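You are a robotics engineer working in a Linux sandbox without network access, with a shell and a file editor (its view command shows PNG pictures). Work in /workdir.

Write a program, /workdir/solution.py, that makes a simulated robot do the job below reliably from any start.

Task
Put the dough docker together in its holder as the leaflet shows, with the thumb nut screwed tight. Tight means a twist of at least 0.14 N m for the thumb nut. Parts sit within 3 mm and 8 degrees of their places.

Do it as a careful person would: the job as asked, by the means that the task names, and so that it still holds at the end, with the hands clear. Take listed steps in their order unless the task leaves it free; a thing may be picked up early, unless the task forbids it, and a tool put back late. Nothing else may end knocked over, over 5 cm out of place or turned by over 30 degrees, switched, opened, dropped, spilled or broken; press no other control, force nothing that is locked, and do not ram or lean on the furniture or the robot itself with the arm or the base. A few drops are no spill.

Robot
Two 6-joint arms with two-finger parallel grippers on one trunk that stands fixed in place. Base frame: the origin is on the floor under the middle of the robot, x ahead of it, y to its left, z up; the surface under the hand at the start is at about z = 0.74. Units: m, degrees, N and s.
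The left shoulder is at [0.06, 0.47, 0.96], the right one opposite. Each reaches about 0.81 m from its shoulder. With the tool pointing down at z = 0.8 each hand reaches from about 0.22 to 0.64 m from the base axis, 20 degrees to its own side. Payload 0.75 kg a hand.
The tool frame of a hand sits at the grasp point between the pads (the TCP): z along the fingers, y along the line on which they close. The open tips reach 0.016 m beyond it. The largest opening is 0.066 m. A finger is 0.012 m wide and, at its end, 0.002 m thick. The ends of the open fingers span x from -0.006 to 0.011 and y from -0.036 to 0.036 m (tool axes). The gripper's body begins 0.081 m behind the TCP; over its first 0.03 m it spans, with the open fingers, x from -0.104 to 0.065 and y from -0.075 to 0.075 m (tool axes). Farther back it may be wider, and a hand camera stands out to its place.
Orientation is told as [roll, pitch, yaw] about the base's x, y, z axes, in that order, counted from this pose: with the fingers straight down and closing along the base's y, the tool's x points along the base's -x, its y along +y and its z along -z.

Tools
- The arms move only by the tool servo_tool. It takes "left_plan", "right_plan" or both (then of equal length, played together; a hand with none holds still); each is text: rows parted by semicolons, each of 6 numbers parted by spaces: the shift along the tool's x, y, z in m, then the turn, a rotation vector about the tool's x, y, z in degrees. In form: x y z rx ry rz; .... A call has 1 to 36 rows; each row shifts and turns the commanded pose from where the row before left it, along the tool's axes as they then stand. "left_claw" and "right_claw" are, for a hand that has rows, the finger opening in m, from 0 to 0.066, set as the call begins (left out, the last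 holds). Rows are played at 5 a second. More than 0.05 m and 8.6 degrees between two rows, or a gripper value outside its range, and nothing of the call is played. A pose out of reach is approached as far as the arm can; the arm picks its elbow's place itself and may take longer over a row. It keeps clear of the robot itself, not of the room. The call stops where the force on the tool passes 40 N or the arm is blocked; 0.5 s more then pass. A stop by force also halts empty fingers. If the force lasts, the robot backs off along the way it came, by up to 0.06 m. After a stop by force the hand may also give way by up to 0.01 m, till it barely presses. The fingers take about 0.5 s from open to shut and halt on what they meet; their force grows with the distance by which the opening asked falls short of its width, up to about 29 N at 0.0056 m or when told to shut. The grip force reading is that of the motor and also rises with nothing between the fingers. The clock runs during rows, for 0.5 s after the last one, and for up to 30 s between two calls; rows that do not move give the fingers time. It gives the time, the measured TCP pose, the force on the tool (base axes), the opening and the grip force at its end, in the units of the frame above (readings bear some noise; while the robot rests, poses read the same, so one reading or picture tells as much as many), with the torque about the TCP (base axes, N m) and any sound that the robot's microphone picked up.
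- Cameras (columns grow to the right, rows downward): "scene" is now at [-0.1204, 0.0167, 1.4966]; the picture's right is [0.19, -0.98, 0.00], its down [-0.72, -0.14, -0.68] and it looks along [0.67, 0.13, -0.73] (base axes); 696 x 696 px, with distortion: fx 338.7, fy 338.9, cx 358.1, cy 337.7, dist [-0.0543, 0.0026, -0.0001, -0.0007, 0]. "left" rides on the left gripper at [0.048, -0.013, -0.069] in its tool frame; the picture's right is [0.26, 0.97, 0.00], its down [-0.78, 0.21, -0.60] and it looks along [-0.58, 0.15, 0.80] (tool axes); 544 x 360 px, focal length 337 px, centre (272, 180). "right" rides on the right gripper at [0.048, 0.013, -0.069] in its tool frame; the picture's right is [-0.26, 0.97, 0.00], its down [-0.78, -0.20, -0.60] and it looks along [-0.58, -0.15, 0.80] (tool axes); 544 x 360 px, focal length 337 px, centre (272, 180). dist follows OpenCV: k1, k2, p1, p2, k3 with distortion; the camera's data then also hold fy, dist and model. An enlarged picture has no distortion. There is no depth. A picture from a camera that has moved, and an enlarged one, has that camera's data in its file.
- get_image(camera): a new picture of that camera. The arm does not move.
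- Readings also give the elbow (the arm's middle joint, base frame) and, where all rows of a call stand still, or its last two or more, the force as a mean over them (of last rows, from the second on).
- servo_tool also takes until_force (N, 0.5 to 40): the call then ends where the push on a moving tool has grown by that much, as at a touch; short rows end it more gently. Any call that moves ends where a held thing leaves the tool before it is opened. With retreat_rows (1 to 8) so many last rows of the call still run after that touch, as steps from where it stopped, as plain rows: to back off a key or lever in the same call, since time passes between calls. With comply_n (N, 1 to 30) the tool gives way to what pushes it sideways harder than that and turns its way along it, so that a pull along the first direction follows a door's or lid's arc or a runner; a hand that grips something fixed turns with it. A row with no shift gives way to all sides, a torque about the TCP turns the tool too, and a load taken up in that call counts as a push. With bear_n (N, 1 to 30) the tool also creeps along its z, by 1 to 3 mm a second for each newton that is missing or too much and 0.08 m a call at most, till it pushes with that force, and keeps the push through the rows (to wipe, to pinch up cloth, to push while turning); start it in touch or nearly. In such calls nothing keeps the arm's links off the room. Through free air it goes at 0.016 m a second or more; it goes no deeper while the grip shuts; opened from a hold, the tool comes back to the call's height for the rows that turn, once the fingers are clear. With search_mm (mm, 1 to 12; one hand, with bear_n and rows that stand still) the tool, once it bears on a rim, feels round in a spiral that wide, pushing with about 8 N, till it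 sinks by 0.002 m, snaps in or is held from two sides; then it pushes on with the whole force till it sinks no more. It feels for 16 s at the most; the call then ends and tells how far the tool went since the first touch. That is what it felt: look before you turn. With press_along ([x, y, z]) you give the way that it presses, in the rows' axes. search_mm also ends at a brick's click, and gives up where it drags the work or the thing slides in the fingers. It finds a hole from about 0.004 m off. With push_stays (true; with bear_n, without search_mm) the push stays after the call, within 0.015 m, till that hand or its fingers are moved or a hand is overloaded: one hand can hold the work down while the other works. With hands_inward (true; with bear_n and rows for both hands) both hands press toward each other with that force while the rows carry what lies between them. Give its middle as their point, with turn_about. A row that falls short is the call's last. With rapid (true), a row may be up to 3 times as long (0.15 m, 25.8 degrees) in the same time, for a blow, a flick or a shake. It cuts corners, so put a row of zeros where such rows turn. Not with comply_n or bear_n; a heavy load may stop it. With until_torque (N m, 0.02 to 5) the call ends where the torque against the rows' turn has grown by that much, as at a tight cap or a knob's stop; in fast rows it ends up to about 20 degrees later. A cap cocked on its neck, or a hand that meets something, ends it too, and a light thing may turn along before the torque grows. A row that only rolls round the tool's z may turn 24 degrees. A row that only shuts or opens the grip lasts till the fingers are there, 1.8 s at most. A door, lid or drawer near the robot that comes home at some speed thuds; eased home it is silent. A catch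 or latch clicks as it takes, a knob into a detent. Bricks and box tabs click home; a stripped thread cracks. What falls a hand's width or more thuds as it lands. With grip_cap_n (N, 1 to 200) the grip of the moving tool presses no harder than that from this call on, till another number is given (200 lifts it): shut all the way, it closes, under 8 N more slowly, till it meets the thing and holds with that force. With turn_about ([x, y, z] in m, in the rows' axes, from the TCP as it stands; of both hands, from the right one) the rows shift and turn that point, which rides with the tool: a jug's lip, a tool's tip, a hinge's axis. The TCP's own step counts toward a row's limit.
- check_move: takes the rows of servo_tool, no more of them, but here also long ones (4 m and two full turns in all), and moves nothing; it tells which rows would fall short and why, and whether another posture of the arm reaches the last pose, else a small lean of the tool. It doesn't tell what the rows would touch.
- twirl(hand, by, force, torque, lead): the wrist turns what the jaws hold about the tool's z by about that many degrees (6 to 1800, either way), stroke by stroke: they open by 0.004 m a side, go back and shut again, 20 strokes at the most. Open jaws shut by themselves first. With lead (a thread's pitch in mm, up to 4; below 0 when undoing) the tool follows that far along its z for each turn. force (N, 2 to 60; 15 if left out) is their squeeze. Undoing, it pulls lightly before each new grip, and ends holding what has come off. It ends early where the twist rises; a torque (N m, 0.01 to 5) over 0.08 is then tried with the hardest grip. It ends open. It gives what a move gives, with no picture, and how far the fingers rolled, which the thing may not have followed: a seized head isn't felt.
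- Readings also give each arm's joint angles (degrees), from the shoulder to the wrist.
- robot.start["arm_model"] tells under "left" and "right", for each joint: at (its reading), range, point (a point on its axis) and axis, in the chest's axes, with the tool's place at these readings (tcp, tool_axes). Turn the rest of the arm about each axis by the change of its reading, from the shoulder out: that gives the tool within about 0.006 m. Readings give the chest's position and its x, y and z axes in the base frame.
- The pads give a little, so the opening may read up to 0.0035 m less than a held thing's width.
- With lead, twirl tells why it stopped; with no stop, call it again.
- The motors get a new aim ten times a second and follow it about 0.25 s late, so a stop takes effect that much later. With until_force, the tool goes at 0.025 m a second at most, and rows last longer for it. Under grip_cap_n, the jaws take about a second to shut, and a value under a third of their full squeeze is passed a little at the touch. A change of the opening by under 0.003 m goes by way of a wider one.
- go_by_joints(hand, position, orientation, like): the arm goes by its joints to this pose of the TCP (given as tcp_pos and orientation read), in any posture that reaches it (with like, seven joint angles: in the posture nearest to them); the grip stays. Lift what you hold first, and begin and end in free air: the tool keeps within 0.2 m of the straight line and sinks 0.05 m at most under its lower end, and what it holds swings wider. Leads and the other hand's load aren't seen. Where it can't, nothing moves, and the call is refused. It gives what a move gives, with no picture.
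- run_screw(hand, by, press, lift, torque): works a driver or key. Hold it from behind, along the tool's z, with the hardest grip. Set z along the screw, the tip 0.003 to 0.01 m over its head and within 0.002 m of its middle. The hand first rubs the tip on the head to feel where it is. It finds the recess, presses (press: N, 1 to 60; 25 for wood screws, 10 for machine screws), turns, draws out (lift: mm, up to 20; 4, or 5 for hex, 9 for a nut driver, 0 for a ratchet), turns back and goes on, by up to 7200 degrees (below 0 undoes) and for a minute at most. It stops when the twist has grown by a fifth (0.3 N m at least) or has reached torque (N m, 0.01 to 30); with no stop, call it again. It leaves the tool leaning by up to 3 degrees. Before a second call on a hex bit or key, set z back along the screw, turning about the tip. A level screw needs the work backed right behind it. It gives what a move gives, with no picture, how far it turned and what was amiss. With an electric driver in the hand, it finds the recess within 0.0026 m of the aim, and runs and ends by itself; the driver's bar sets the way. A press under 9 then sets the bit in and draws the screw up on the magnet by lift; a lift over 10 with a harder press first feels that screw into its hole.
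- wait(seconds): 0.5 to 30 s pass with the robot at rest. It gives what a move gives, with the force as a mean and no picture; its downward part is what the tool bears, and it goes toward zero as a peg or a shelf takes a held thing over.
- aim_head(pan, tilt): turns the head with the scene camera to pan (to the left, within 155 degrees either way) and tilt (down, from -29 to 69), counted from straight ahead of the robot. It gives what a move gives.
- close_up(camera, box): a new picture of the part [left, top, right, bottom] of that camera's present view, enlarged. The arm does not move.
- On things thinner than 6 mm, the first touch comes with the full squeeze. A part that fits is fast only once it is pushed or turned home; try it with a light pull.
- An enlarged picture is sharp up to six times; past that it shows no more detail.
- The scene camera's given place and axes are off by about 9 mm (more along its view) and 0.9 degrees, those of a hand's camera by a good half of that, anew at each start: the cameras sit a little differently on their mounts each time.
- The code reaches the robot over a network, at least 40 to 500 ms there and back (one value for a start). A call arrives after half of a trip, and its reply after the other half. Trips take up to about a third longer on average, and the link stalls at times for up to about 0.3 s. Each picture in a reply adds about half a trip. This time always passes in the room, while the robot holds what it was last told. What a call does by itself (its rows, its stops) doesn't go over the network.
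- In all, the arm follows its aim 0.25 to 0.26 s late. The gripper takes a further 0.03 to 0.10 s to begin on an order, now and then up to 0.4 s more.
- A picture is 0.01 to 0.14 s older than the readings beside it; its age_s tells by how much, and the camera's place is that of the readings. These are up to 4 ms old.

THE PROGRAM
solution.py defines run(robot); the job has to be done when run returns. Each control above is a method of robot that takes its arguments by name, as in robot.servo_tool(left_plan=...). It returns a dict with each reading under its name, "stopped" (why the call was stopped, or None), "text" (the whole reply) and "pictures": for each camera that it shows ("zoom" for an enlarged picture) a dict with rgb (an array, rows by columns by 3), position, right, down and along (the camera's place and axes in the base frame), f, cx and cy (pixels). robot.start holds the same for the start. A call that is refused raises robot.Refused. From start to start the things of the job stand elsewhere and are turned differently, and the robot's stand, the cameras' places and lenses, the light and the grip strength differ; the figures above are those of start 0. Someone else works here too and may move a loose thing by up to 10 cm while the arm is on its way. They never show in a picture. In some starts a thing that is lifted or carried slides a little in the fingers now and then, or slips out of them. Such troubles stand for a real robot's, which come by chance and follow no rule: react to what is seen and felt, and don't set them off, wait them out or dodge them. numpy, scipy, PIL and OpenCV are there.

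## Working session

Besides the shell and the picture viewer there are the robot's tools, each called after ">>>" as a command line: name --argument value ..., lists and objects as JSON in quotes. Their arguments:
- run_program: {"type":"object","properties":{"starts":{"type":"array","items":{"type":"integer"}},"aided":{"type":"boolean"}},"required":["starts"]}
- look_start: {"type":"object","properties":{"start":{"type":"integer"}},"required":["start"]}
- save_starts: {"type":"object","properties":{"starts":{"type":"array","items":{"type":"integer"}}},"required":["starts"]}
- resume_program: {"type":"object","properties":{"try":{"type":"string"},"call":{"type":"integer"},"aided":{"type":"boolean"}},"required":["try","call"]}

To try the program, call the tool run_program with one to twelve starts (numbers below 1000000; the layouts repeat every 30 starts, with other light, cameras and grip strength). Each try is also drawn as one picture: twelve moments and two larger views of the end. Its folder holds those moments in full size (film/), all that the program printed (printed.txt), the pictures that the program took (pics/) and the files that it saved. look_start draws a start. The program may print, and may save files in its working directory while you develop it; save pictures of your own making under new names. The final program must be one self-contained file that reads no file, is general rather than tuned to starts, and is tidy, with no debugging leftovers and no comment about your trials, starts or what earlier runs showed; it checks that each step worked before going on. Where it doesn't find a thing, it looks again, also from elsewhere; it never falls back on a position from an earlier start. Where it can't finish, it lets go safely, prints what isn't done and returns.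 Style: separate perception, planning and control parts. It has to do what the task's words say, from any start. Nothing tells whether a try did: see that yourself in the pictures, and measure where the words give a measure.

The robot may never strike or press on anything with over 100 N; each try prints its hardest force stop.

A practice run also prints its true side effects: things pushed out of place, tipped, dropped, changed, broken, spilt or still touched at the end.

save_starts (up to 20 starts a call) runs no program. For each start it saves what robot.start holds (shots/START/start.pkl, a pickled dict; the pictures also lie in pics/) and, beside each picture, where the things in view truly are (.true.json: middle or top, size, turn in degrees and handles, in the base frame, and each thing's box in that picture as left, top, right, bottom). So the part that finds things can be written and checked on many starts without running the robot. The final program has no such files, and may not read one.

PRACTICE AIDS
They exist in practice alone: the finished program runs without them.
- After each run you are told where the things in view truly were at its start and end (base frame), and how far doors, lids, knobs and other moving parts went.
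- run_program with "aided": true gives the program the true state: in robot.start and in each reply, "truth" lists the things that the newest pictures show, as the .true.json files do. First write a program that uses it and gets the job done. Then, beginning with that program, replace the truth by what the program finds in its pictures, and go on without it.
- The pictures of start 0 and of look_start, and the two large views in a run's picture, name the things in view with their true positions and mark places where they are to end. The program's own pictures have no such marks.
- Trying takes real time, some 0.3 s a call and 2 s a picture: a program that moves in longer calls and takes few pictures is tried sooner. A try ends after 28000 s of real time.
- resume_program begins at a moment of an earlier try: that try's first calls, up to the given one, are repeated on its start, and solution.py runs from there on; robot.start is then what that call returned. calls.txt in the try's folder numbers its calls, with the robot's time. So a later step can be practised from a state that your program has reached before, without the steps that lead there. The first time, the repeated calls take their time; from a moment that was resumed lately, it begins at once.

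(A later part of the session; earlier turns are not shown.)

>>> run_program --starts '[131,127,20,21,22,23,24,25,26,27,28,29]' --aided false

```text
start 131: the program ran to its end; ended at 1149 s after 652 calls; force stops 0; side effects: none; picture: runs/044_start131/film.png
truly, at the start (base frame, m): end bush middle [0.463, -0.294, 0.745], turned -137.0 degrees; pin wheel middle [0.327, -0.069, 0.746], turned -102.0 degrees; wheel spacer middle [0.323, 0.028, 0.745], turned -71.0 degrees; pin wheel middle [0.437, 0.075, 0.746], turned 6.0 degrees; wheel spacer middle [0.404, -0.399, 0.745], turned -39.0 degrees; pin wheel middle [0.28, -0.224, 0.746], turned -25.0 degrees; wheel spacer middle [0.322, -0.353, 0.745], turned 104.0 degrees; pin wheel middle [0.25, 0.094, 0.746], turned 130.0 degrees; wheel spacer middle [0.461, -0.206, 0.745], turned 110.0 degrees; pin wheel middle [0.419, -0.016, 0.746], turned -127.0 degrees; wheel spacer middle [0.5, -0.39, 0.745], turned 3.0 degrees; pin wheel middle [0.479, -0.127, 0.746], turned 6.0 degrees; end bush middle [0.274, -0.368, 0.745], turned -29.0 degrees; thumb nut middle [0.348, -0.421, 0.75], turned -168.0 degrees; pizza box middle [0.356, 0.46, 0.741], turned -90.0 degrees; pizza box back wall middle [0.453, 0.46, 0.741], turned to -0.0 degrees (shut 90.0, open 0.0)
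truly, at the end (base frame, m): end bush middle [0.399, -0.13, 0.915], turned -140.0 degrees; pin wheel middle [0.4, -0.13, 0.817], turned 32.0 degrees; pin wheel middle [0.4, -0.13, 0.86], turned -92.0 degrees; pin wheel middle [0.4, -0.131, 0.838], turned 144.0 degrees; pin wheel middle [0.399, -0.13, 0.882], turned 60.0 degrees; pin wheel middle [0.4, -0.13, 0.795], turned -66.0 degrees; pin wheel middle [0.4, -0.13, 0.904], turned -62.0 degrees; thumb nut middle [0.4, -0.13, 0.934], turned 6.0 degrees; flower batter mould middle [0.375, -0.59, 0.759], turned -110.0 degrees; pinwheel middle [0.43, 0.666, 0.754], turned 175.0 degrees; pizza box left side middle [0.356, 0.577, 0.741], turned to 0.0 degrees (shut 90.0, open 0.0); heart batter mould middle [0.287, -0.68, 0.759], turned -82.0 degrees; baking tray middle [0.39, 0.702, 0.745], turned -90.0 degrees; pizza box left back ear middle [0.452, 0.576, 0.741], turned to 0.0 degrees (shut 90.0, open 0.0); pizza box left front ear middle [0.258, 0.576, 0.741], turned to 0.0 degrees (shut 90.0, open 0.0); croquette middle [0.43, 0.738, 0.756], turned 175.0 degrees
truly, parts that move: pizza box back wall turns from 90 (shut) to 0 (open) degrees: -0 at the start, -0 to -0 on the way, -0 at the end; pizza box left side turns from 90 (shut) to 0 (open) degrees: 0 at the start, 0 to 0 on the way, 0 at the end; pizza box left back ear turns from 90 (shut) to 0 (open) degrees: 0 at the start, 0 to 0 on the way, 0 at the end; pizza box left front ear turns from 90 (shut) to 0 (open) degrees: 0 at the start, 0 to 0 on the way, 0 at the end
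Setback with 0 parts on: the end bush can't be made out from close by.
Setback with 12 parts on: the end bush is not where it was.
Done: the docker is put together and its thumb nut is tight.

start 127: the program ran to its end; ended at 1267 s after 758 calls; force stops 0; side effects: none; picture: runs/044_start127/film.png
truly, at the start (base frame, m): end bush middle [0.367, -0.193, 0.745], turned 121.0 degrees; pin wheel middle [0.326, 0.091, 0.746], turned 96.0 degrees; wheel spacer middle [0.379, -0.07, 0.745], turned -89.0 degrees; pin wheel middle [0.358, 0.189, 0.746], turned -37.0 degrees; wheel spacer middle [0.307, -0.196, 0.745], turned 20.0 degrees; pin wheel middle [0.536, 0.171, 0.746], turned 0.0 degrees; wheel spacer middle [0.564, -0.057, 0.745], turned -173.0 degrees; pin wheel middle [0.274, -0.011, 0.746], turned -143.0 degrees; wheel spacer middle [0.514, -0.215, 0.745], turned 150.0 degrees; pin wheel middle [0.334, 0.282, 0.746], turned 3.0 degrees; wheel spacer middle [0.443, -0.221, 0.745], turned -127.0 degrees; pin wheel middle [0.523, -0.136, 0.746], turned -106.0 degrees; end bush middle [0.234, -0.257, 0.745], turned -91.0 degrees; thumb nut middle [0.353, -0.249, 0.75], turned 24.0 degrees; docker frame middle [0.45, -0.076, 0.842], turned -90.0 degrees; flower batter mould middle [0.425, -0.44, 0.759], turned -110.0 degrees
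truly, at the end (base frame, m): end bush middle [0.45, 0.02, 0.915], turned -170.0 degrees; pin wheel middle [0.451, 0.02, 0.795], turned 58.0 degrees; pin wheel middle [0.45, 0.02, 0.86], turned 58.0 degrees; pin wheel middle [0.45, 0.02, 0.882], turned 26.0 degrees; pin wheel middle [0.45, 0.02, 0.817], turned -180.0 degrees; wheel spacer middle [0.45, 0.02, 0.871], turned 26.0 degrees; pin wheel middle [0.45, 0.02, 0.838], turned -119.0 degrees; pin wheel middle [0.45, 0.02, 0.904], turned -151.0 degrees; thumb nut middle [0.45, 0.02, 0.934], turned 147.0 degrees; pizza box front wall middle [0.31, 0.61, 0.741], turned to -0.0 degrees (shut 90.0, open 0.0); heart batter mould middle [0.337, -0.53, 0.759], turned -82.0 degrees; pizza box middle [0.406, 0.61, 0.741], turned -90.0 degrees; pizza box wall top middle [0.286, 0.61, 0.741], turned to -0.0 degrees (shut 90.0, open 0.0); pizza box inner wall middle [0.263, 0.61, 0.741], turned to 0.0 degrees (shut 90.0, open 0.0); pizza box right front ear middle [0.308, 0.494, 0.741], turned to 0.0 degrees (shut 90.0, open 0.0); pizza box right side middle [0.406, 0.493, 0.741], turned to 0.0 degrees (shut 90.0, open 0.0)
truly, parts that move: pizza box front wall turns from 90 (shut) to 0 (open) degrees: -0 at the start, -0 to -0 on the way, -0 at the end; pizza box wall top turns from 90 (shut) to 0 (open) degrees: -0 at the start, -0 to -0 on the way, -0 at the end; pizza box inner wall turns from 90 (shut) to 0 (open) degrees: 0 at the start, 0 to 0 on the way, 0 at the end; pizza box right front ear turns from 90 (shut) to 0 (open) degrees: 0 at the start, 0 to 0 on the way, 0 at the end; pizza box right side turns from 90 (shut) to 0 (open) degrees: 0 at the start, 0 to 0 on the way, 0 at the end
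Done: the docker is put together and its thumb nut is tight.

start 20: the program ran to its end; ended at 1388 s after 730 calls; force stops 0; side effects: none; picture: runs/044_start20/film.png
truly, at the start (base frame, m): end bush middle [0.322, -0.246, 0.745], turned -128.0 degrees; pin wheel middle [0.231, 0.002, 0.746], turned -170.0 degrees; wheel spacer middle [0.451, -0.042, 0.745], turned -97.0 degrees; pin wheel middle [0.327, 0.219, 0.746], turned 86.0 degrees; wheel spacer middle [0.481, 0.071, 0.745], turned 46.0 degrees; pin wheel middle [0.537, -0.041, 0.746], turned -149.0 degrees; wheel spacer middle [0.301, -0.351, 0.745], turned -175.0 degrees; pin wheel middle [0.338, 0.115, 0.746], turned 106.0 degrees; wheel spacer middle [0.32, -0.177, 0.745], turned -99.0 degrees; pin wheel middle [0.484, -0.196, 0.746], turned -143.0 degrees; wheel spacer middle [0.32, -0.101, 0.745], turned -89.0 degrees; pin wheel middle [0.515, 0.16, 0.746], turned -49.0 degrees; end bush middle [0.275, -0.165, 0.745], turned 78.0 degrees; thumb nut middle [0.457, -0.275, 0.75], turned 38.0 degrees; docker frame middle [0.4, -0.126, 0.842], turned -90.0 degrees; flower batter mould middle [0.375, -0.49, 0.759], turned -110.0 degrees
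truly, at the end (base frame, m): end bush middle [0.401, -0.03, 0.915], turned 179.0 degrees; pin wheel middle [0.4, -0.031, 0.904], turned -30.0 degrees; wheel spacer middle [0.4, -0.03, 0.871], turned -24.0 degrees; pin wheel middle [0.4, -0.03, 0.882], turned -152.0 degrees; pin wheel middle [0.401, -0.031, 0.817], turned -150.0 degrees; pin wheel middle [0.401, -0.031, 0.838], turned 125.0 degrees; wheel spacer middle [0.4, -0.03, 0.893], turned -14.0 degrees; pin wheel middle [0.4, -0.031, 0.795], turned 153.0 degrees; pin wheel middle [0.4, -0.03, 0.86], turned -120.0 degrees; thumb nut middle [0.4, -0.031, 0.934], turned 72.0 degrees; heart batter mould middle [0.287, -0.58, 0.759], turned -82.0 degrees; pizza box middle [0.356, 0.56, 0.741], turned -90.0 degrees; clover batter mould middle [0.46, -0.58, 0.759], turned -76.0 degrees; pizza box left side middle [0.356, 0.677, 0.741], turned to 0.0 degrees (shut 90.0, open 0.0); flower batter mould middle [0.375, -0.49, 0.759], turned -110.0 degrees; pizza box front wall middle [0.26, 0.56, 0.741], turned to -0.0 degrees (shut 90.0, open 0.0)
truly, parts that move: pizza box left side turns from 90 (shut) to 0 (open) degrees: 0 at the start, 0 to 0 on the way, 0 at the end; pizza box front wall turns from 90 (shut) to 0 (open) degrees: -0 at the start, -0 to -0 on the way, -0 at the end; pizza box back wall turns from 90 (shut) to 0 (open) degrees: -0 at the start, -0 to -0 on the way, -0 at the end; pizza box left front ear turns from 90 (shut) to 0 (open) degrees: 0 at the start, 0 to 0 on the way, 0 at the end
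Setback with 5 parts on: the right arm fell short: out of reach.
Setback with 11 parts on: the pin wheel is not where it was.
Setback with 11 parts on: the right arm fell short: stopped in row 3 (right hand): the held thing left the tool; the commanded pose is now the measured one.
Done: the docker is put together and its thumb nut is tight.

start 21: the program ran to its end; ended at 798 s after 445 calls; force stops 0; side effects: none; picture: runs/044_start21/film.png
truly, at the start (base frame, m): end bush middle [0.553, -0.125, 0.745], turned -114.0 degrees; pin wheel middle [0.381, 0.308, 0.746], turned -15.0 degrees; wheel spacer middle [0.312, 0.306, 0.745], turned 118.0 degrees; pin wheel middle [0.293, 0.419, 0.746], turned 88.0 degrees; wheel spacer middle [0.241, 0.354, 0.745], turned 139.0 degrees; pin wheel middle [0.226, 0.218, 0.746], turned -94.0 degrees; wheel spacer middle [0.339, -0.104, 0.745], turned -45.0 degrees; pin wheel middle [0.472, 0.26, 0.746], turned 15.0 degrees; wheel spacer middle [0.341, 0.1, 0.745], turned -114.0 degrees; pin wheel middle [0.391, 0.433, 0.746], turned -107.0 degrees; wheel spacer middle [0.506, 0.036, 0.745], turned -112.0 degrees; pin wheel middle [0.648, 0.484, 0.746], turned 105.0 degrees; end bush middle [0.304, 0.217, 0.745], turned -149.0 degrees; thumb nut middle [0.402, -0.02, 0.75], turned -119.0 degrees; rosette board middle [0.4, -0.53, 0.754], turned -90.0 degrees; clover batter mould middle [0.46, -0.33, 0.759], turned -76.0 degrees
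truly, at the end (base frame, m): end bush middle [0.4, 0.221, 0.783], turned 63.0 degrees; pin wheel middle [0.402, 0.22, 0.838], turned -90.0 degrees; wheel spacer middle [0.402, 0.22, 0.827], turned 49.0 degrees; pin wheel middle [0.401, 0.22, 0.817], turned 60.0 degrees; wheel spacer middle [0.197, 0.296, 0.745], turned 142.0 degrees; pin wheel middle [0.226, 0.218, 0.746], turned -94.0 degrees; wheel spacer middle [0.402, 0.22, 0.849], turned 136.0 degrees; pin wheel middle [0.402, 0.221, 0.882], turned -29.0 degrees; pin wheel middle [0.401, 0.221, 0.795], turned -117.0 degrees; wheel spacer middle [0.403, 0.221, 0.871], turned 98.0 degrees; pin wheel middle [0.402, 0.22, 0.86], turned -122.0 degrees; end bush middle [0.304, 0.217, 0.745], turned -149.0 degrees; thumb nut middle [0.302, -0.017, 0.75], turned -103.0 degrees; tomato dip middle [0.34, 0.605, 0.755], turned -90.0 degrees; herb dip middle [0.43, 0.605, 0.755], turned -90.0 degrees; rosette board middle [0.4, -0.53, 0.754], turned -90.0 degrees
truly, parts that move: pizza box right side turns from 90 (shut) to 0 (open) degrees: 0 at the start, 0 to 0 on the way, 0 at the end; pizza box right front ear turns from 90 (shut) to 0 (open) degrees: 0 at the start, 0 to 0 on the way, 0 at the end; pizza box right lid wing turns from 90 (shut) to 0 (open) degrees: 0 at the start, 0 to 0 on the way, 0 at the end; pizza box right back ear turns from 90 (shut) to 0 (open) degrees: 0 at the start, 0 to 0 on the way, 0 at the end
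Setback with 4 parts on: the wheel spacer can't be made out from close by.
Setback with 8 parts on: the wheel spacer is not where it was.
Setback with 10 parts on: there is no wheel spacer to be had.
Setback with 10 parts on: there is no wheel spacer to be had.
Setback with 10 parts on: there is no wheel spacer to be had.
Setback with 10 parts on: there is no wheel spacer to be had.
Setback with 10 parts on: there is no wheel spacer to be had.
Setback with 10 parts on: there is no wheel spacer to be had.
Setback with 10 parts on: there is no wheel spacer to be had.
Setback with 10 parts on: there is no wheel spacer to be had.
Not done, as there is no wheel spacer to be had. Still to do: put on the wheel spacer, pin wheel, end bush, thumb nut; tighten the thumb nut.

start 22: the program ran to its end; ended at 1414 s after 729 calls; force stops 0; side effects: none; picture: runs/044_start22/film.png
truly, at the start (base frame, m): end bush middle [0.297, 0.003, 0.745], turned 146.0 degrees; pin wheel middle [0.221, 0.313, 0.746], turned 67.0 degrees; wheel spacer middle [0.341, 0.143, 0.745], turned -113.0 degrees; pin wheel middle [0.411, 0.138, 0.746], turned -92.0 degrees; wheel spacer middle [0.377, -0.221, 0.745], turned 160.0 degrees; pin wheel middle [0.253, 0.119, 0.746], turned 60.0 degrees; wheel spacer middle [0.459, -0.065, 0.745], turned 127.0 degrees; pin wheel middle [0.508, 0.166, 0.746], turned 173.0 degrees; wheel spacer middle [0.377, -0.271, 0.745], turned -17.0 degrees; pin wheel middle [0.536, 0.047, 0.746], turned -35.0 degrees; wheel spacer middle [0.445, 0.039, 0.745], turned -18.0 degrees; pin wheel middle [0.397, 0.302, 0.746], turned 119.0 degrees; end bush middle [0.22, -0.051, 0.745], turned -29.0 degrees; thumb nut middle [0.487,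 -0.125, 0.75], turned 144.0 degrees; docker frame middle [0.4, -0.026, 0.842], turned -90.0 degrees; tomato dip middle [0.34, 0.455, 0.755], turned -90.0 degrees
truly, at the end (base frame, m): end bush middle [0.4, 0.071, 0.915], turned 48.0 degrees; pin wheel middle [0.4, 0.071, 0.904], turned 120.0 degrees; pin wheel middle [0.4, 0.071, 0.882], turned -59.0 degrees; pin wheel middle [0.4, 0.071, 0.838], turned 151.0 degrees; wheel spacer middle [0.4, 0.07, 0.893], turned 85.0 degrees; pin wheel middle [0.4, 0.071, 0.795], turned -139.0 degrees; pin wheel middle [0.4, 0.07, 0.86], turned -30.0 degrees; pin wheel middle [0.4, 0.071, 0.817], turned -149.0 degrees; thumb nut middle [0.4, 0.07, 0.934], turned 0.0 degrees; rosette board middle [0.4, -0.68, 0.754], turned -90.0 degrees; pizza box middle [0.356, 0.66, 0.741], turned -90.0 degrees; pizza box right side middle [0.356, 0.543, 0.741], turned to 0.0 degrees (shut 90.0, open 0.0); pizza box front wall middle [0.26, 0.66, 0.741], turned to -0.0 degrees (shut 90.0, open 0.0); pizza box back wall middle [0.453, 0.66, 0.741], turned to -0.0 degrees (shut 90.0, open 0.0); heart batter mould middle [0.287, -0.48, 0.759], turned -82.0 degrees; pizza box right back ear middle [0.452, 0.544, 0.741], turned to 0.0 degrees (shut 90.0, open 0.0)
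truly, parts that move: pizza box right side turns from 90 (shut) to 0 (open) degrees: 0 at the start, 0 to 0 on the way, 0 at the end; pizza box front wall turns from 90 (shut) to 0 (open) degrees: -0 at the start, -0 to -0 on the way, -0 at the end; pizza box back wall turns from 90 (shut) to 0 (open) degrees: -0 at the start, -0 to -0 on the way, -0 at the end; pizza box right front ear turns from 90 (shut) to 0 (open) degrees: 0 at the start, 0 to 0 on the way, 0 at the end; pizza box right back ear turns from 90 (shut) to 0 (open) degrees: 0 at the start, 0 to 0 on the way, 0 at the end
Setback with 7 parts on: the pin wheel is not where it was.
Done: the docker is put together and its thumb nut is tight.

start 23: the program ran to its end; ended at 1160 s after 681 calls; force stops 0; side effects: none; picture: runs/044_start23/film.png
truly, at the start (base frame, m): end bush middle [0.489, -0.229, 0.745], turned 29.0 degrees; pin wheel middle [0.347, 0.215, 0.746], turned 64.0 degrees; wheel spacer middle [0.59, -0.048, 0.745], turned -123.0 degrees; pin wheel middle [0.311, 0.331, 0.746], turned 175.0 degrees; wheel spacer middle [0.301, 0.081, 0.745], turned 135.0 degrees; pin wheel middle [0.554, 0.188, 0.746], turned -75.0 degrees; wheel spacer middle [0.328, -0.193, 0.745], turned -52.0 degrees; pin wheel middle [0.355, -0.058, 0.746], turned -125.0 degrees; wheel spacer middle [0.241, 0.147, 0.745], turned -180.0 degrees; pin wheel middle [0.434, 0.117, 0.746], turned -98.0 degrees; wheel spacer middle [0.239, -0.02, 0.745], turned -171.0 degrees; pin wheel middle [0.491, 0.285, 0.746], turned -87.0 degrees; end bush middle [0.351, 0.132, 0.745], turned -70.0 degrees; thumb nut middle [0.541, -0.328, 0.75], turned -29.0 degrees; docker frame middle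 [0.45, -0.076, 0.842], turned -90.0 degrees; tomato dip middle [0.39, 0.405, 0.755], turned -90.0 degrees
truly, at the end (base frame, m): end bush middle [0.45, 0.02, 0.915], turned -82.0 degrees; pin wheel middle [0.449, 0.02, 0.904], turned 178.0 degrees; wheel spacer middle [0.45, 0.02, 0.893], turned -155.0 degrees; pin wheel middle [0.45, 0.02, 0.795], turned 31.0 degrees; pin wheel middle [0.45, 0.019, 0.838], turned -153.0 degrees; pin wheel middle [0.45, 0.02, 0.882], turned -2.0 degrees; pin wheel middle [0.45, 0.02, 0.86], turned -33.0 degrees; pin wheel middle [0.45, 0.019, 0.817], turned 149.0 degrees; thumb nut middle [0.45, 0.02, 0.934], turned 156.0 degrees; heart batter mould middle [0.337, -0.53, 0.759], turned -82.0 degrees; pizza box front wall middle [0.31, 0.61, 0.741], turned to -0.0 degrees (shut 90.0, open 0.0); pizza box middle [0.406, 0.61, 0.741], turned -90.0 degrees; pizza box wall top middle [0.286, 0.61, 0.741], turned to -0.0 degrees (shut 90.0, open 0.0); pizza box inner wall middle [0.263, 0.61, 0.741], turned to 0.0 degrees (shut 90.0, open 0.0); pizza box left front ear middle [0.308, 0.726, 0.741], turned to 0.0 degrees (shut 90.0, open 0.0); pizza box left side middle [0.406, 0.727, 0.741], turned to 0.0 degrees (shut 90.0, open 0.0)
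truly, parts that move: pizza box front wall turns from 90 (shut) to 0 (open) degrees: -0 at the start, -0 to -0 on the way, -0 at the end; pizza box right front ear turns from 90 (shut) to 0 (open) degrees: 0 at the start, 0 to 0 on the way, 0 at the end; pizza box wall top turns from 90 (shut) to 0 (open) degrees: -0 at the start, -0 to -0 on the way, -0 at the end; pizza box inner wall turns from 90 (shut) to 0 (open) degrees: 0 at the start, 0 to 0 on the way, 0 at the end; pizza box left front ear turns from 90 (shut) to 0 (open) degrees: 0 at the start, 0 to 0 on the way, 0 at the end; pizza box left side turns from 90 (shut) to 0 (open) degrees: 0 at the start, 0 to 0 on the way, 0 at the end
Done: the docker is put together and its thumb nut is tight.

start 24: the program ran to its end; ended at 1082 s after 653 calls; force stops 0; side effects: none; picture: runs/044_start24/film.png
truly, at the start (base frame, m): end bush middle [0.464, 0.16, 0.745], turned 174.0 degrees; pin wheel middle [0.221, 0.142, 0.746], turned -5.0 degrees; wheel spacer middle [0.523, 0.234, 0.745], turned 140.0 degrees; pin wheel middle [0.34, 0.408, 0.746], turned -57.0 degrees; wheel spacer middle [0.523, 0.136, 0.745], turned -67.0 degrees; pin wheel middle [0.31, 0.174, 0.746], turned 52.0 degrees; wheel spacer middle [0.482, -0.039, 0.745], turned 89.0 degrees; pin wheel middle [0.443, 0.491, 0.746], turned 127.0 degrees; wheel spacer middle [0.317, -0.015, 0.745], turned -112.0 degrees; pin wheel middle [0.444, 0.343, 0.746], turned 9.0 degrees; wheel spacer middle [0.35, 0.085, 0.745], turned -37.0 degrees; pin wheel middle [0.616, 0.495, 0.746], turned 176.0 degrees; end bush middle [0.271, 0.286, 0.745], turned 18.0 degrees; thumb nut middle [0.465, 0.036, 0.75], turned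 -84.0 degrees; rosette board middle [0.4, -0.53, 0.754], turned -90.0 degrees; clover batter mould middle [0.46, -0.33, 0.759], turned -76.0 degrees
truly, at the end (base frame, m): end bush middle [0.399, 0.219, 0.915], turned 122.0 degrees; pin wheel middle [0.4, 0.219, 0.86], turned -120.0 degrees; pin wheel middle [0.4, 0.22, 0.817], turned -60.0 degrees; pin wheel middle [0.399, 0.219, 0.904], turned 178.0 degrees; pin wheel middle [0.4, 0.219, 0.838], turned -150.0 degrees; wheel spacer middle [0.4, 0.219, 0.893], turned -1.0 degrees; pin wheel middle [0.4, 0.22, 0.795], turned 0.0 degrees; pin wheel middle [0.4, 0.219, 0.882], turned -60.0 degrees; thumb nut middle [0.4, 0.219, 0.934], turned 153.0 degrees; tomato dip middle [0.34, 0.605, 0.755], turned -90.0 degrees; herb dip middle [0.43, 0.605, 0.755], turned -90.0 degrees; rosette board middle [0.4, -0.53, 0.754], turned -90.0 degrees; pizza box right side middle [0.356, 0.693, 0.741], turned to 0.0 degrees (shut 90.0, open 0.0); pizza box right back ear middle [0.452, 0.694, 0.741], turned to 0.0 degrees (shut 90.0, open 0.0); pizza box right front ear middle [0.258, 0.694, 0.741], turned to 0.0 degrees (shut 90.0, open 0.0); pizza box middle [0.356, 0.81, 0.741], turned -90.0 degrees
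truly, parts that move: pizza box right lid wing turns from 90 (shut) to 0 (open) degrees: 0 at the start, 0 to 0 on the way, 0 at the end; pizza box right side turns from 90 (shut) to 0 (open) degrees: 0 at the start, 0 to 0 on the way, 0 at the end; pizza box right back ear turns from 90 (shut) to 0 (open) degrees: 0 at the start, 0 to 0 on the way, 0 at the end; pizza box right front ear turns from 90 (shut) to 0 (open) degrees: 0 at the start, 0 to 0 on the way, 0 at the end
Setback with 0 parts on: the wheel spacer can't be made out from close by.
Setback with 0 parts on: the wheel spacer is not where it was.
Done: the docker is put together and its thumb nut is tight.

start 25: the program ran to its end; ended at 1148 s after 691 calls; force stops 0; side effects: none; picture: runs/044_start25/film.png
truly, at the start (base frame, m): end bush middle [0.538, -0.008, 0.745], turned -23.0 degrees; pin wheel middle [0.219, 0.139, 0.746], turned -96.0 degrees; wheel spacer middle [0.326, -0.051, 0.745], turned -135.0 degrees; pin wheel middle [0.263, 0.316, 0.746], turned -107.0 degrees; wheel spacer middle [0.405, -0.29, 0.745], turned -162.0 degrees; pin wheel middle [0.272, -0.133, 0.746], turned -63.0 degrees; wheel spacer middle [0.305, -0.208, 0.745], turned -149.0 degrees; pin wheel middle [0.515, 0.109, 0.746], turned -146.0 degrees; wheel spacer middle [0.23, -0.218, 0.745], turned -175.0 degrees; pin wheel middle [0.234, -0.027, 0.746], turned 97.0 degrees; wheel spacer middle [0.292, 0.143, 0.745], turned -143.0 degrees; pin wheel middle [0.318, 0.045, 0.746], turned 95.0 degrees; end bush middle [0.467, -0.14, 0.745], turned 17.0 degrees; thumb nut middle [0.459, -0.274, 0.75], turned 35.0 degrees; docker frame middle [0.4, -0.126, 0.842], turned -90.0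 degrees; flower batter mould middle [0.375, -0.49, 0.759], turned -110.0 degrees
truly, at the end (base frame, m): pin wheel middle [0.4, -0.03, 0.904], turned 0.0 degrees; wheel spacer middle [0.4, -0.03, 0.893], turned 15.0 degrees; pin wheel middle [0.399, -0.03, 0.838], turned 30.0 degrees; pin wheel middle [0.399, -0.03, 0.882], turned -90.0 degrees; pin wheel middle [0.4, -0.03, 0.817], turned -120.0 degrees; pin wheel middle [0.399, -0.031, 0.86], turned -30.0 degrees; pin wheel middle [0.4, -0.03, 0.795], turned 89.0 degrees; end bush middle [0.399, -0.03, 0.915], turned -59.0 degrees; thumb nut middle [0.4, -0.03, 0.934], turned 64.0 degrees; heart batter mould middle [0.287, -0.58, 0.759], turned -82.0 degrees; pizza box middle [0.356, 0.56, 0.741], turned -90.0 degrees; clover batter mould middle [0.46, -0.58, 0.759], turned -76.0 degrees; pizza box left side middle [0.356, 0.677, 0.741], turned to 0.0 degrees (shut 90.0, open 0.0); flower batter mould middle [0.375, -0.49, 0.759], turned -110.0 degrees; pizza box front wall middle [0.26, 0.56, 0.741], turned to -0.0 degrees (shut 90.0, open 0.0); pizza box back wall middle [0.453, 0.56, 0.741], turned to -0.0 degrees (shut 90.0, open 0.0)
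truly, parts that move: pizza box left side turns from 90 (shut) to 0 (open) degrees: 0 at the start, 0 to 0 on the way, 0 at the end; pizza box right front ear turns from 90 (shut) to 0 (open) degrees: 0 at the start, 0 to 0 on the way, 0 at the end; pizza box front wall turns from 90 (shut) to 0 (open) degrees: -0 at the start, -0 to -0 on the way, -0 at the end; pizza box back wall turns from 90 (shut) to 0 (open) degrees: -0 at the start, -0 to -0 on the way, -0 at the end
Setback with 1 parts on: the right arm fell short: stopped in row 23 (right hand): the held thing left the tool; the commanded pose is now the measured one.
Done: the docker is put together and its thumb nut is tight.

start 26: the program ran to its end; ended at 1381 s after 765 calls; force stops 0; side effects: none; picture: runs/044_start26/film.png
truly, at the start (base frame, m): end bush middle [0.34, -0.014, 0.745], turned 110.0 degrees; pin wheel middle [0.216, 0.053, 0.746], turned -14.0 degrees; wheel spacer middle [0.533, 0.334, 0.745], turned 132.0 degrees; pin wheel middle [0.283, 0.237, 0.746], turned 167.0 degrees; wheel spacer middle [0.352, 0.332, 0.745], turned 132.0 degrees; pin wheel middle [0.511, -0.001, 0.746], turned -163.0 degrees; wheel spacer middle [0.296, -0.189, 0.745], turned 85.0 degrees; pin wheel middle [0.493, 0.131, 0.746], turned 64.0 degrees; wheel spacer middle [0.259, -0.02, 0.745], turned -136.0 degrees; pin wheel middle [0.386, 0.204, 0.746], turned 148.0 degrees; wheel spacer middle [0.547, -0.087, 0.745], turned 95.0 degrees; pin wheel middle [0.482, 0.259, 0.746], turned 155.0 degrees; end bush middle [0.513, -0.203, 0.745], turned -14.0 degrees; thumb nut middle [0.493, -0.088, 0.75], turned -146.0 degrees; docker frame middle [0.4, 0.024, 0.842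], turned -90.0 degrees; flower batter mould middle [0.375, -0.34, 0.759], turned -110.0 degrees
truly, at the end (base frame, m): pin wheel middle [0.4, 0.12, 0.817], turned 178.0 degrees; pin wheel middle [0.399, 0.12, 0.838], turned -91.0 degrees; pin wheel middle [0.399, 0.12, 0.904], turned -28.0 degrees; pin wheel middle [0.399, 0.12, 0.86], turned 119.0 degrees; pin wheel middle [0.399, 0.12, 0.882], turned -179.0 degrees; pin wheel middle [0.399, 0.12, 0.795], turned -122.0 degrees; end bush middle [0.399, 0.12, 0.915], turned 81.0 degrees; thumb nut middle [0.399, 0.12, 0.934], turned -121.0 degrees; rosette board middle [0.4, -0.63, 0.754], turned -90.0 degrees; pizza box right side middle [0.356, 0.593, 0.741], turned to 0.0 degrees (shut 90.0, open 0.0); tomato dip middle [0.34, 0.505, 0.755], turned -90.0 degrees; herb dip middle [0.43, 0.505, 0.755], turned -90.0 degrees; pizza box middle [0.356, 0.71, 0.741], turned -90.0 degrees; pizza box right front ear middle [0.258, 0.594, 0.741], turned to 0.0 degrees (shut 90.0, open 0.0); pizza box right back ear middle [0.452, 0.594, 0.741], turned to 0.0 degrees (shut 90.0, open 0.0); pizza box front wall middle [0.26, 0.71, 0.741], turned to -0.0 degrees (shut 90.0, open 0.0)
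truly, parts that move: pizza box right side turns from 90 (shut) to 0 (open) degrees: 0 at the start, 0 to 0 on the way, 0 at the end; pizza box right front ear turns from 90 (shut) to 0 (open) degrees: 0 at the start, 0 to 0 on the way, 0 at the end; pizza box right back ear turns from 90 (shut) to 0 (open) degrees: 0 at the start, 0 to 0 on the way, 0 at the end; pizza box front wall turns from 90 (shut) to 0 (open) degrees: -0 at the start, -0 to -0 on the way, -0 at the end
Setback with 0 parts on: the end bush is not where it was.
Setback with 0 parts on: the right arm fell short: stopped in row 21 (right hand): the held thing left the tool; the commanded pose is now the measured one.
Setback with 0 parts on: the thumb nut is not where it was.
Setback with 0 parts on: the right arm fell short: stopped in row 4 (right hand): the held thing left the tool; the commanded pose is now the measured one.
Setback with 13 parts on: the thumb nut is not where it was.
Done: the docker is put together and its thumb nut is tight.

start 27: the program ran to its end; ended at 1404 s after 703 calls; force stops 0; side effects: none; picture: runs/044_start27/film.png
truly, at the start (base frame, m): end bush middle [0.507, -0.321, 0.745], turned 176.0 degrees; pin wheel middle [0.483, -0.051, 0.746], turned 86.0 degrees; wheel spacer middle [0.249, -0.114, 0.745], turned -41.0 degrees; pin wheel middle [0.285, 0.084, 0.746], turned 68.0 degrees; wheel spacer middle [0.266, 0.155, 0.745], turned -156.0 degrees; pin wheel middle [0.296, 0.241, 0.746], turned 178.0 degrees; wheel spacer middle [0.426, -0.23, 0.745], turned -30.0 degrees; pin wheel middle [0.38, 0.087, 0.746], turned 102.0 degrees; pin wheel middle [0.485, 0.106, 0.746], turned -166.0 degrees; wheel spacer middle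 [0.241, -0.32, 0.745], turned -103.0 degrees; pin wheel middle [0.58, 0.212, 0.746], turned 143.0 degrees; end bush middle [0.326, -0.212, 0.745], turned 26.0 degrees; thumb nut middle [0.46, -0.123, 0.75], turned 127.0 degrees; docker frame middle [0.4, -0.076, 0.842], turned -90.0 degrees; flower batter mould middle [0.375, -0.44, 0.759], turned -110.0 degrees
truly, at the end (base frame, m): pin wheel middle [0.401, 0.02, 0.904], turned 31.0 degrees; wheel spacer middle [0.4, 0.02, 0.871], turned -100.0 degrees; pin wheel middle [0.401, 0.02, 0.795], turned 60.0 degrees; pin wheel middle [0.4, 0.02, 0.817], turned -88.0 degrees; pin wheel middle [0.401, 0.02, 0.882], turned 121.0 degrees; wheel spacer middle [0.4, 0.02, 0.893], turned 148.0 degrees; pin wheel middle [0.401, 0.02, 0.86], turned -119.0 degrees; pin wheel middle [0.4, 0.02, 0.838], turned 120.0 degrees; end bush middle [0.4, 0.02, 0.915], turned 9.0 degrees; thumb nut middle [0.4, 0.02, 0.934], turned 69.0 degrees; pizza box middle [0.356, 0.61, 0.741], turned -90.0 degrees; heart batter mould middle [0.287, -0.53, 0.759], turned -82.0 degrees; rosette board middle [0.4, -0.73, 0.754], turned -90.0 degrees; clover batter mould middle [0.46, -0.53, 0.759], turned -76.0 degrees; pizza box back wall middle [0.453, 0.61, 0.741], turned to -0.0 degrees (shut 90.0, open 0.0); pizza box front wall middle [0.259, 0.61, 0.741], turned to -0.0 degrees (shut 90.0, open 0.0)
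truly, parts that move: pizza box front wall turns from 90 (shut) to 0 (open) degrees: -0 at the start, -0 to -0 on the way, -0 at the end; pizza box right lid wing turns from 90 (shut) to 0 (open) degrees: 0 at the start, 0 to 0 on the way, 0 at the end; pizza box back wall turns from 90 (shut) to 0 (open) degrees: -0 at the start, -0 to -0 on the way, -0 at the end
Done: the docker is put together and its thumb nut is tight.

start 28: the program ran to its end; ended at 1294 s after 692 calls; force stops 0; side effects: none; picture: runs/044_start28/film.png
truly, at the start (base frame, m): end bush middle [0.524, -0.333, 0.745], turned -120.0 degrees; pin wheel middle [0.233, 0.167, 0.746], turned -178.0 degrees; wheel spacer middle [0.261, -0.211, 0.745], turned 0.0 degrees; pin wheel middle [0.479, -0.129, 0.746], turned 58.0 degrees; wheel spacer middle [0.439, 0.025, 0.745], turned 177.0 degrees; pin wheel middle [0.31, 0.024, 0.746], turned 127.0 degrees; wheel spacer middle [0.52, -0.026, 0.745], turned 45.0 degrees; pin wheel middle [0.381, 0.156, 0.746], turned -36.0 degrees; pin wheel middle [0.434, 0.252, 0.746], turned 41.0 degrees; wheel spacer middle [0.262, -0.307, 0.745], turned 118.0 degrees; pin wheel middle [0.298, -0.109, 0.746], turned -153.0 degrees; end bush middle [0.422, -0.37, 0.745], turned -137.0 degrees; thumb nut middle [0.556, -0.076, 0.75], turned -109.0 degrees; docker frame middle [0.4, -0.126, 0.842], turned -90.0 degrees; tomato dip middle [0.34, 0.355, 0.755], turned -90.0 degrees
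truly, at the end (base frame, m): pin wheel middle [0.4, -0.031, 0.904], turned -60.0 degrees; pin wheel middle [0.4, -0.03, 0.882], turned -30.0 degrees; pin wheel middle [0.401, -0.03, 0.817], turned -90.0 degrees; pin wheel middle [0.401, -0.03, 0.86], turned 58.0 degrees; wheel spacer middle [0.4, -0.03, 0.893], turned -122.0 degrees; pin wheel middle [0.401, -0.03, 0.838], turned -124.0 degrees; pin wheel middle [0.4, -0.03, 0.795], turned 0.0 degrees; end bush middle [0.4, -0.031, 0.915], turned -3.0 degrees; thumb nut middle [0.4, -0.03, 0.934], turned -15.0 degrees; heart batter mould middle [0.287, -0.58, 0.759], turned -82.0 degrees; pizza box middle [0.356, 0.56, 0.741], turned -90.0 degrees; clover batter mould middle [0.46, -0.58, 0.759], turned -76.0 degrees; pizza box left side middle [0.356, 0.677, 0.741], turned to 0.0 degrees (shut 90.0, open 0.0); flower batter mould middle [0.375, -0.49, 0.759], turned -110.0 degrees; pizza box front wall middle [0.26, 0.56, 0.741], turned to -0.0 degrees (shut 90.0, open 0.0); pizza box back wall middle [0.453, 0.56, 0.741], turned to -0.0 degrees (shut 90.0, open 0.0)
truly, parts that move: pizza box left side turns from 90 (shut) to 0 (open) degrees: 0 at the start, 0 to 0 on the way, 0 at the end; pizza box back wall turns from 90 (shut) to 0 (open) degrees: -0 at the start, -0 to -0 on the way, -0 at the end; pizza box right back ear turns from 90 (shut) to 0 (open) degrees: 0 at the start, 0 to 0 on the way, 0 at the end; pizza box right side turns from 90 (shut) to 0 (open) degrees: 0 at the start, 0 to 0 on the way, 0 at the end; pizza box front wall turns from 90 (shut) to 0 (open) degrees: -0 at the start, -0 to -0 on the way, -0 at the end; pizza box right front ear turns from 90 (shut) to 0 (open) degrees: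 0 at the start, 0 to 0 on the way, 0 at the end
Setback with 2 parts on: the right arm fell short: stopped in row 20 (right hand): the held thing left the tool; the commanded pose is now the measured one.
Done: the docker is put together and its thumb nut is tight.

start 29: the program ran to its end; ended at 1703 s after 999 calls; force stops 0; side effects: none; picture: runs/044_start29/film.png
truly, at the start (base frame, m): end bush middle [0.44, -0.234, 0.745], turned 6.0 degrees; pin wheel middle [0.405, -0.053, 0.746], turned -70.0 degrees; wheel spacer middle [0.343, -0.078, 0.745], turned -1.0 degrees; pin wheel middle [0.564, 0.138, 0.746], turned -171.0 degrees; wheel spacer middle [0.603, -0.246, 0.745], turned -45.0 degrees; pin wheel middle [0.377, 0.132, 0.746], turned 120.0 degrees; wheel spacer middle [0.631, 0.074, 0.745], turned 31.0 degrees; pin wheel middle [0.594, -0.049, 0.746], turned -107.0 degrees; wheel spacer middle [0.555, -0.115, 0.745], turned -55.0 degrees; pin wheel middle [0.53, 0.264, 0.746], turned 163.0 degrees; wheel spacer middle [0.605, -0.188, 0.745], turned -157.0 degrees; pin wheel middle [0.419, 0.321, 0.746], turned 174.0 degrees; end bush middle [0.503, -0.24, 0.745], turned -179.0 degrees; thumb nut middle [0.46, -0.166, 0.75], turned -84.0 degrees; docker frame middle [0.5, -0.026, 0.842], turned -90.0 degrees; flower batter mould middle [0.475, -0.39, 0.759], turned -110.0 degrees
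truly, at the end (base frame, m): pin wheel middle [0.501, 0.07, 0.882], turned -119.0 degrees; wheel spacer middle [0.501, 0.07, 0.893], turned 35.0 degrees; pin wheel middle [0.501, 0.07, 0.904], turned -178.0 degrees; pin wheel middle [0.501, 0.07, 0.86], turned -179.0 degrees; pin wheel middle [0.5, 0.071, 0.838], turned 62.0 degrees; pin wheel middle [0.501, 0.07, 0.817], turned 61.0 degrees; pin wheel middle [0.5, 0.07, 0.795], turned -28.0 degrees; end bush middle [0.501, 0.071, 0.915], turned 78.0 degrees; thumb nut middle [0.5, 0.071, 0.934], turned 104.0 degrees; pizza box front wall middle [0.359, 0.66, 0.741], turned to -0.0 degrees (shut 90.0, open 0.0); pizza box wall top middle [0.336, 0.66, 0.741], turned to -0.0 degrees (shut 90.0, open 0.0); pizza box right front ear middle [0.358, 0.544, 0.741], turned to 0.0 degrees (shut 90.0, open 0.0); pizza box inner wall middle [0.313, 0.66, 0.741], turned to 0.0 degrees (shut 90.0, open 0.0); pizza box middle [0.456, 0.66, 0.741], turned -90.0 degrees; pizza box right side middle [0.456, 0.544, 0.741], turned to 0.0 degrees (shut 90.0, open 0.0); heart batter mould middle [0.387, -0.48, 0.759], turned -82.0 degrees
truly, parts that move: pizza box front wall turns from 90 (shut) to 0 (open) degrees: -0 at the start, -0 to -0 on the way, -0 at the end; pizza box wall top turns from 90 (shut) to 0 (open) degrees: -0 at the start, -0 to -0 on the way, -0 at the end; pizza box right front ear turns from 90 (shut) to 0 (open) degrees: 0 at the start, 0 to 0 on the way, 0 at the end; pizza box inner wall turns from 90 (shut) to 0 (open) degrees: 0 at the start, 0 to 0 on the way, 0 at the end; pizza box right side turns from 90 (shut) to 0 (open) degrees: 0 at the start, 0 to 0 on the way, 0 at the end
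Setback with 0 parts on: the right arm fell short: out of reach.
Setback with 0 parts on: the right arm fell short: stopped in row 4 (right hand): the held thing left the tool; the commanded pose is now the measured one.
Setback with 3 parts on: the axle's tip can't be made out.
Setback with 5 parts on: the left arm fell short: stopped in row 3 (left hand): the held thing left the tool; the commanded pose is now the measured one.
Setback with 5 parts on: the left arm fell short: stopped in row 4 (left hand): the held thing left the tool; the commanded pose is now the measured one.
Done: the docker is put together and its thumb nut is tight.
```

View /workdir/runs/044_start21/film.png

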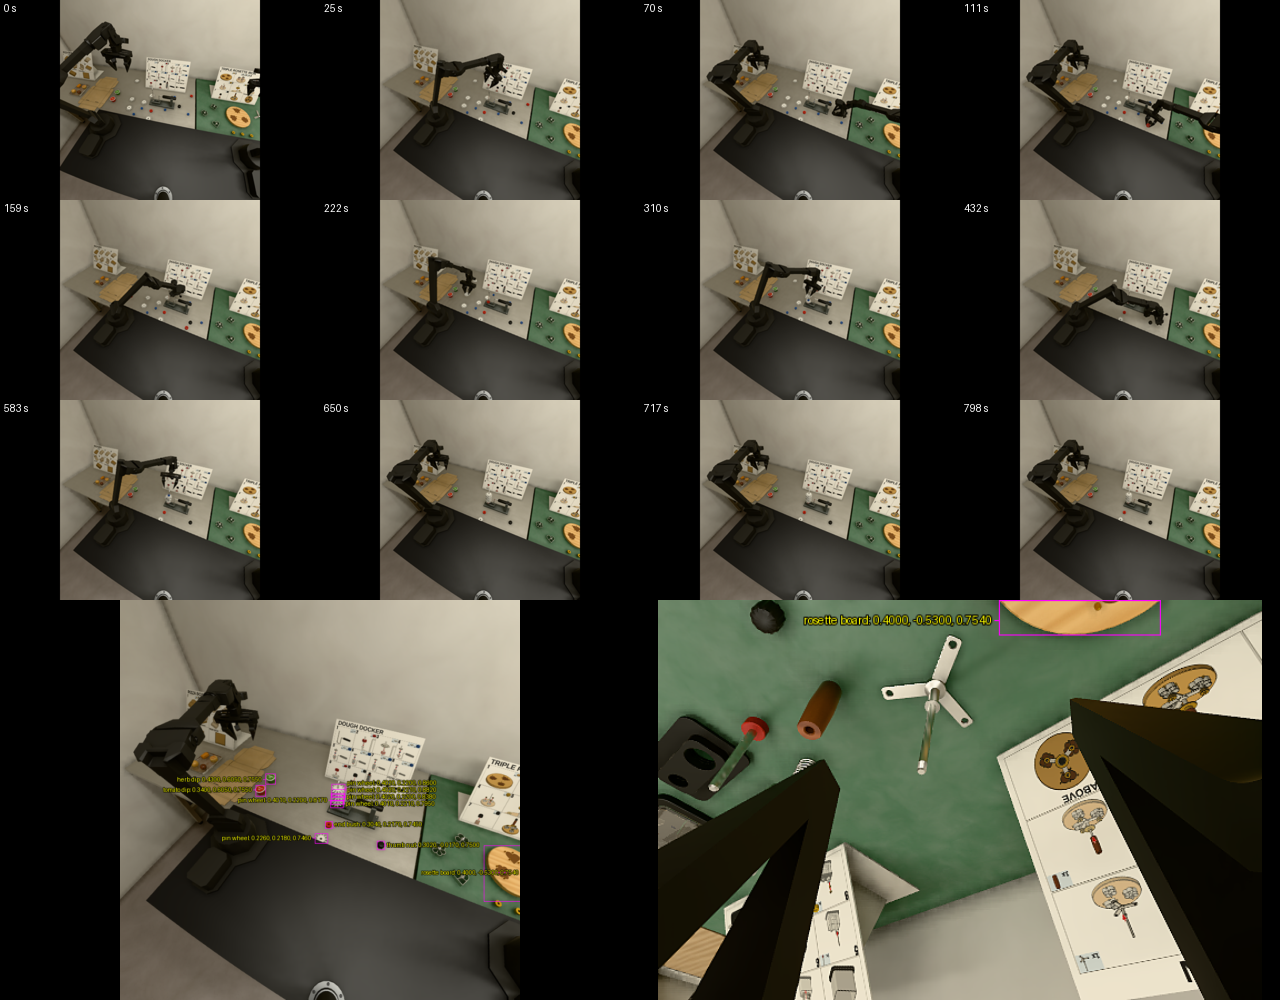

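```bash
cd /workdir; ls runs/044_start21; ls runs/044_start21/pics | grep -v json | tr '\n' ' ' | cut -c1-3000; sed -n '1,3p' runs/044_start21/calls.txt | cut -c1-300
```

```text
calls.txt
film
film.png
pics
printed.txt
solution.py
000_left.png 000_right.png 000_scene.png 002_left.png 006_right.png 010_scene.png 012_scene.png 013_zoom.png 016_left.png 020_zoom.png 022_zoom.png 025_scene.png 026_zoom.png 027_zoom.png 028_zoom.png 029_zoom.png 032_left.png 037_zoom.png 041_zoom.png 059_zoom.png 063_zoom.png 065_zoom.png 081_zoom.png 087_zoom.png 089_zoom.png 110_zoom.png 115_zoom.png 117_zoom.png 119_zoom.png 128_zoom.png 132_zoom.png 138_zoom.png 139_zoom.png 140_left.png 142_zoom.png 145_zoom.png 156_zoom.png 160_zoom.png 168_zoom.png 169_zoom.png 171_zoom.png 174_zoom.png 184_zoom.png 190_zoom.png 195_zoom.png 196_zoom.png 198_left.png 200_zoom.png 203_zoom.png 214_zoom.png 220_zoom.png 228_zoom.png 229_zoom.png 231_zoom.png 235_zoom.png 236_zoom.png 241_zoom.png 242_zoom.png 244_zoom.png 246_zoom.png 253_zoom.png 258_zoom.png 264_zoom.png 265_zoom.png 266_left.png 268_zoom.png 270_zoom.png 282_zoom.png 288_zoom.png 296_zoom.png 298_zoom.png 299_zoom.png 301_zoom.png 304_zoom.png 312_zoom.png 320_zoom.png 326_zoom.png 327_zoom.png 328_left.png 330_zoom.png 332_zoom.png 345_zoom.png 350_zoom.png 357_zoom.png 360_zoom.png 361_zoom.png 363_zoom.png 364_left.png 366_scene.png 367_zoom.png 368_zoom.png 369_zoom.png 370_zoom.png 372_left.png 375_zoom.png 376_zoom.png 379_zoom.png 381_zoom.png 389_zoom.png 393_zoom.png 400_zoom.png 402_zoom.png 403_zoom.png 404_left.png 406_zoom.png 408_zoom.png 417_zoom.png 425_zoom.png 432_scene.png 433_zoom.png 434_zoom.png 435_zoom.png 436_zoom.png 438_right.png 440_scene.png 441_zoom.png 442_zoom.png 443_zoom.png 444_zoom.png 446_left.png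 448_scene.png 449_zoom.png 450_zoom.png 451_zoom.png 452_zoom.png 454_left.png 456_scene.png 457_zoom.png 458_zoom.png 459_zoom.png 460_zoom.png 462_left.png 464_scene.png 465_zoom.png 466_zoom.png 467_zoom.png 468_zoom.png 470_right.png 472_scene.png 473_zoom.png 474_zoom.png 475_zoom.png 476_zoom.png 478_left.png 481_right.png 483_scene.png 484_zoom.png 485_zoom.png 486_zoom.png 487_zoom.png 489_left.png 
1 0.8 s go_by_joints
2 0.8 s get_image
3 5.1 s servo_tool
```

```bash
cd /workdir; python3 - <<'EOF'
import cv2,numpy as np
d='runs/044_start21/pics/'
names=['231_zoom','235_zoom','236_zoom','363_zoom','364_left','372_left','446_left','454_left','462_left','478_left','489_left','470_right']
ims=[]
for n in names:
    im=cv2.resize(cv2.imread(d+n+'.png'),(480,318)); cv2.putText(im,n,(5,18),0,.6,(0,255,255),2); ims.append(im)
cv2.imwrite('/tmp/a.png',np.vstack([np.hstack(ims[i:i+3]) for i in range(0,12,3)]))
EOF
ls runs/044_start21/pics | grep json | head -5
```

```text
000_left.json
000_right.json
000_scene.json
002_left.json
006_right.json
```

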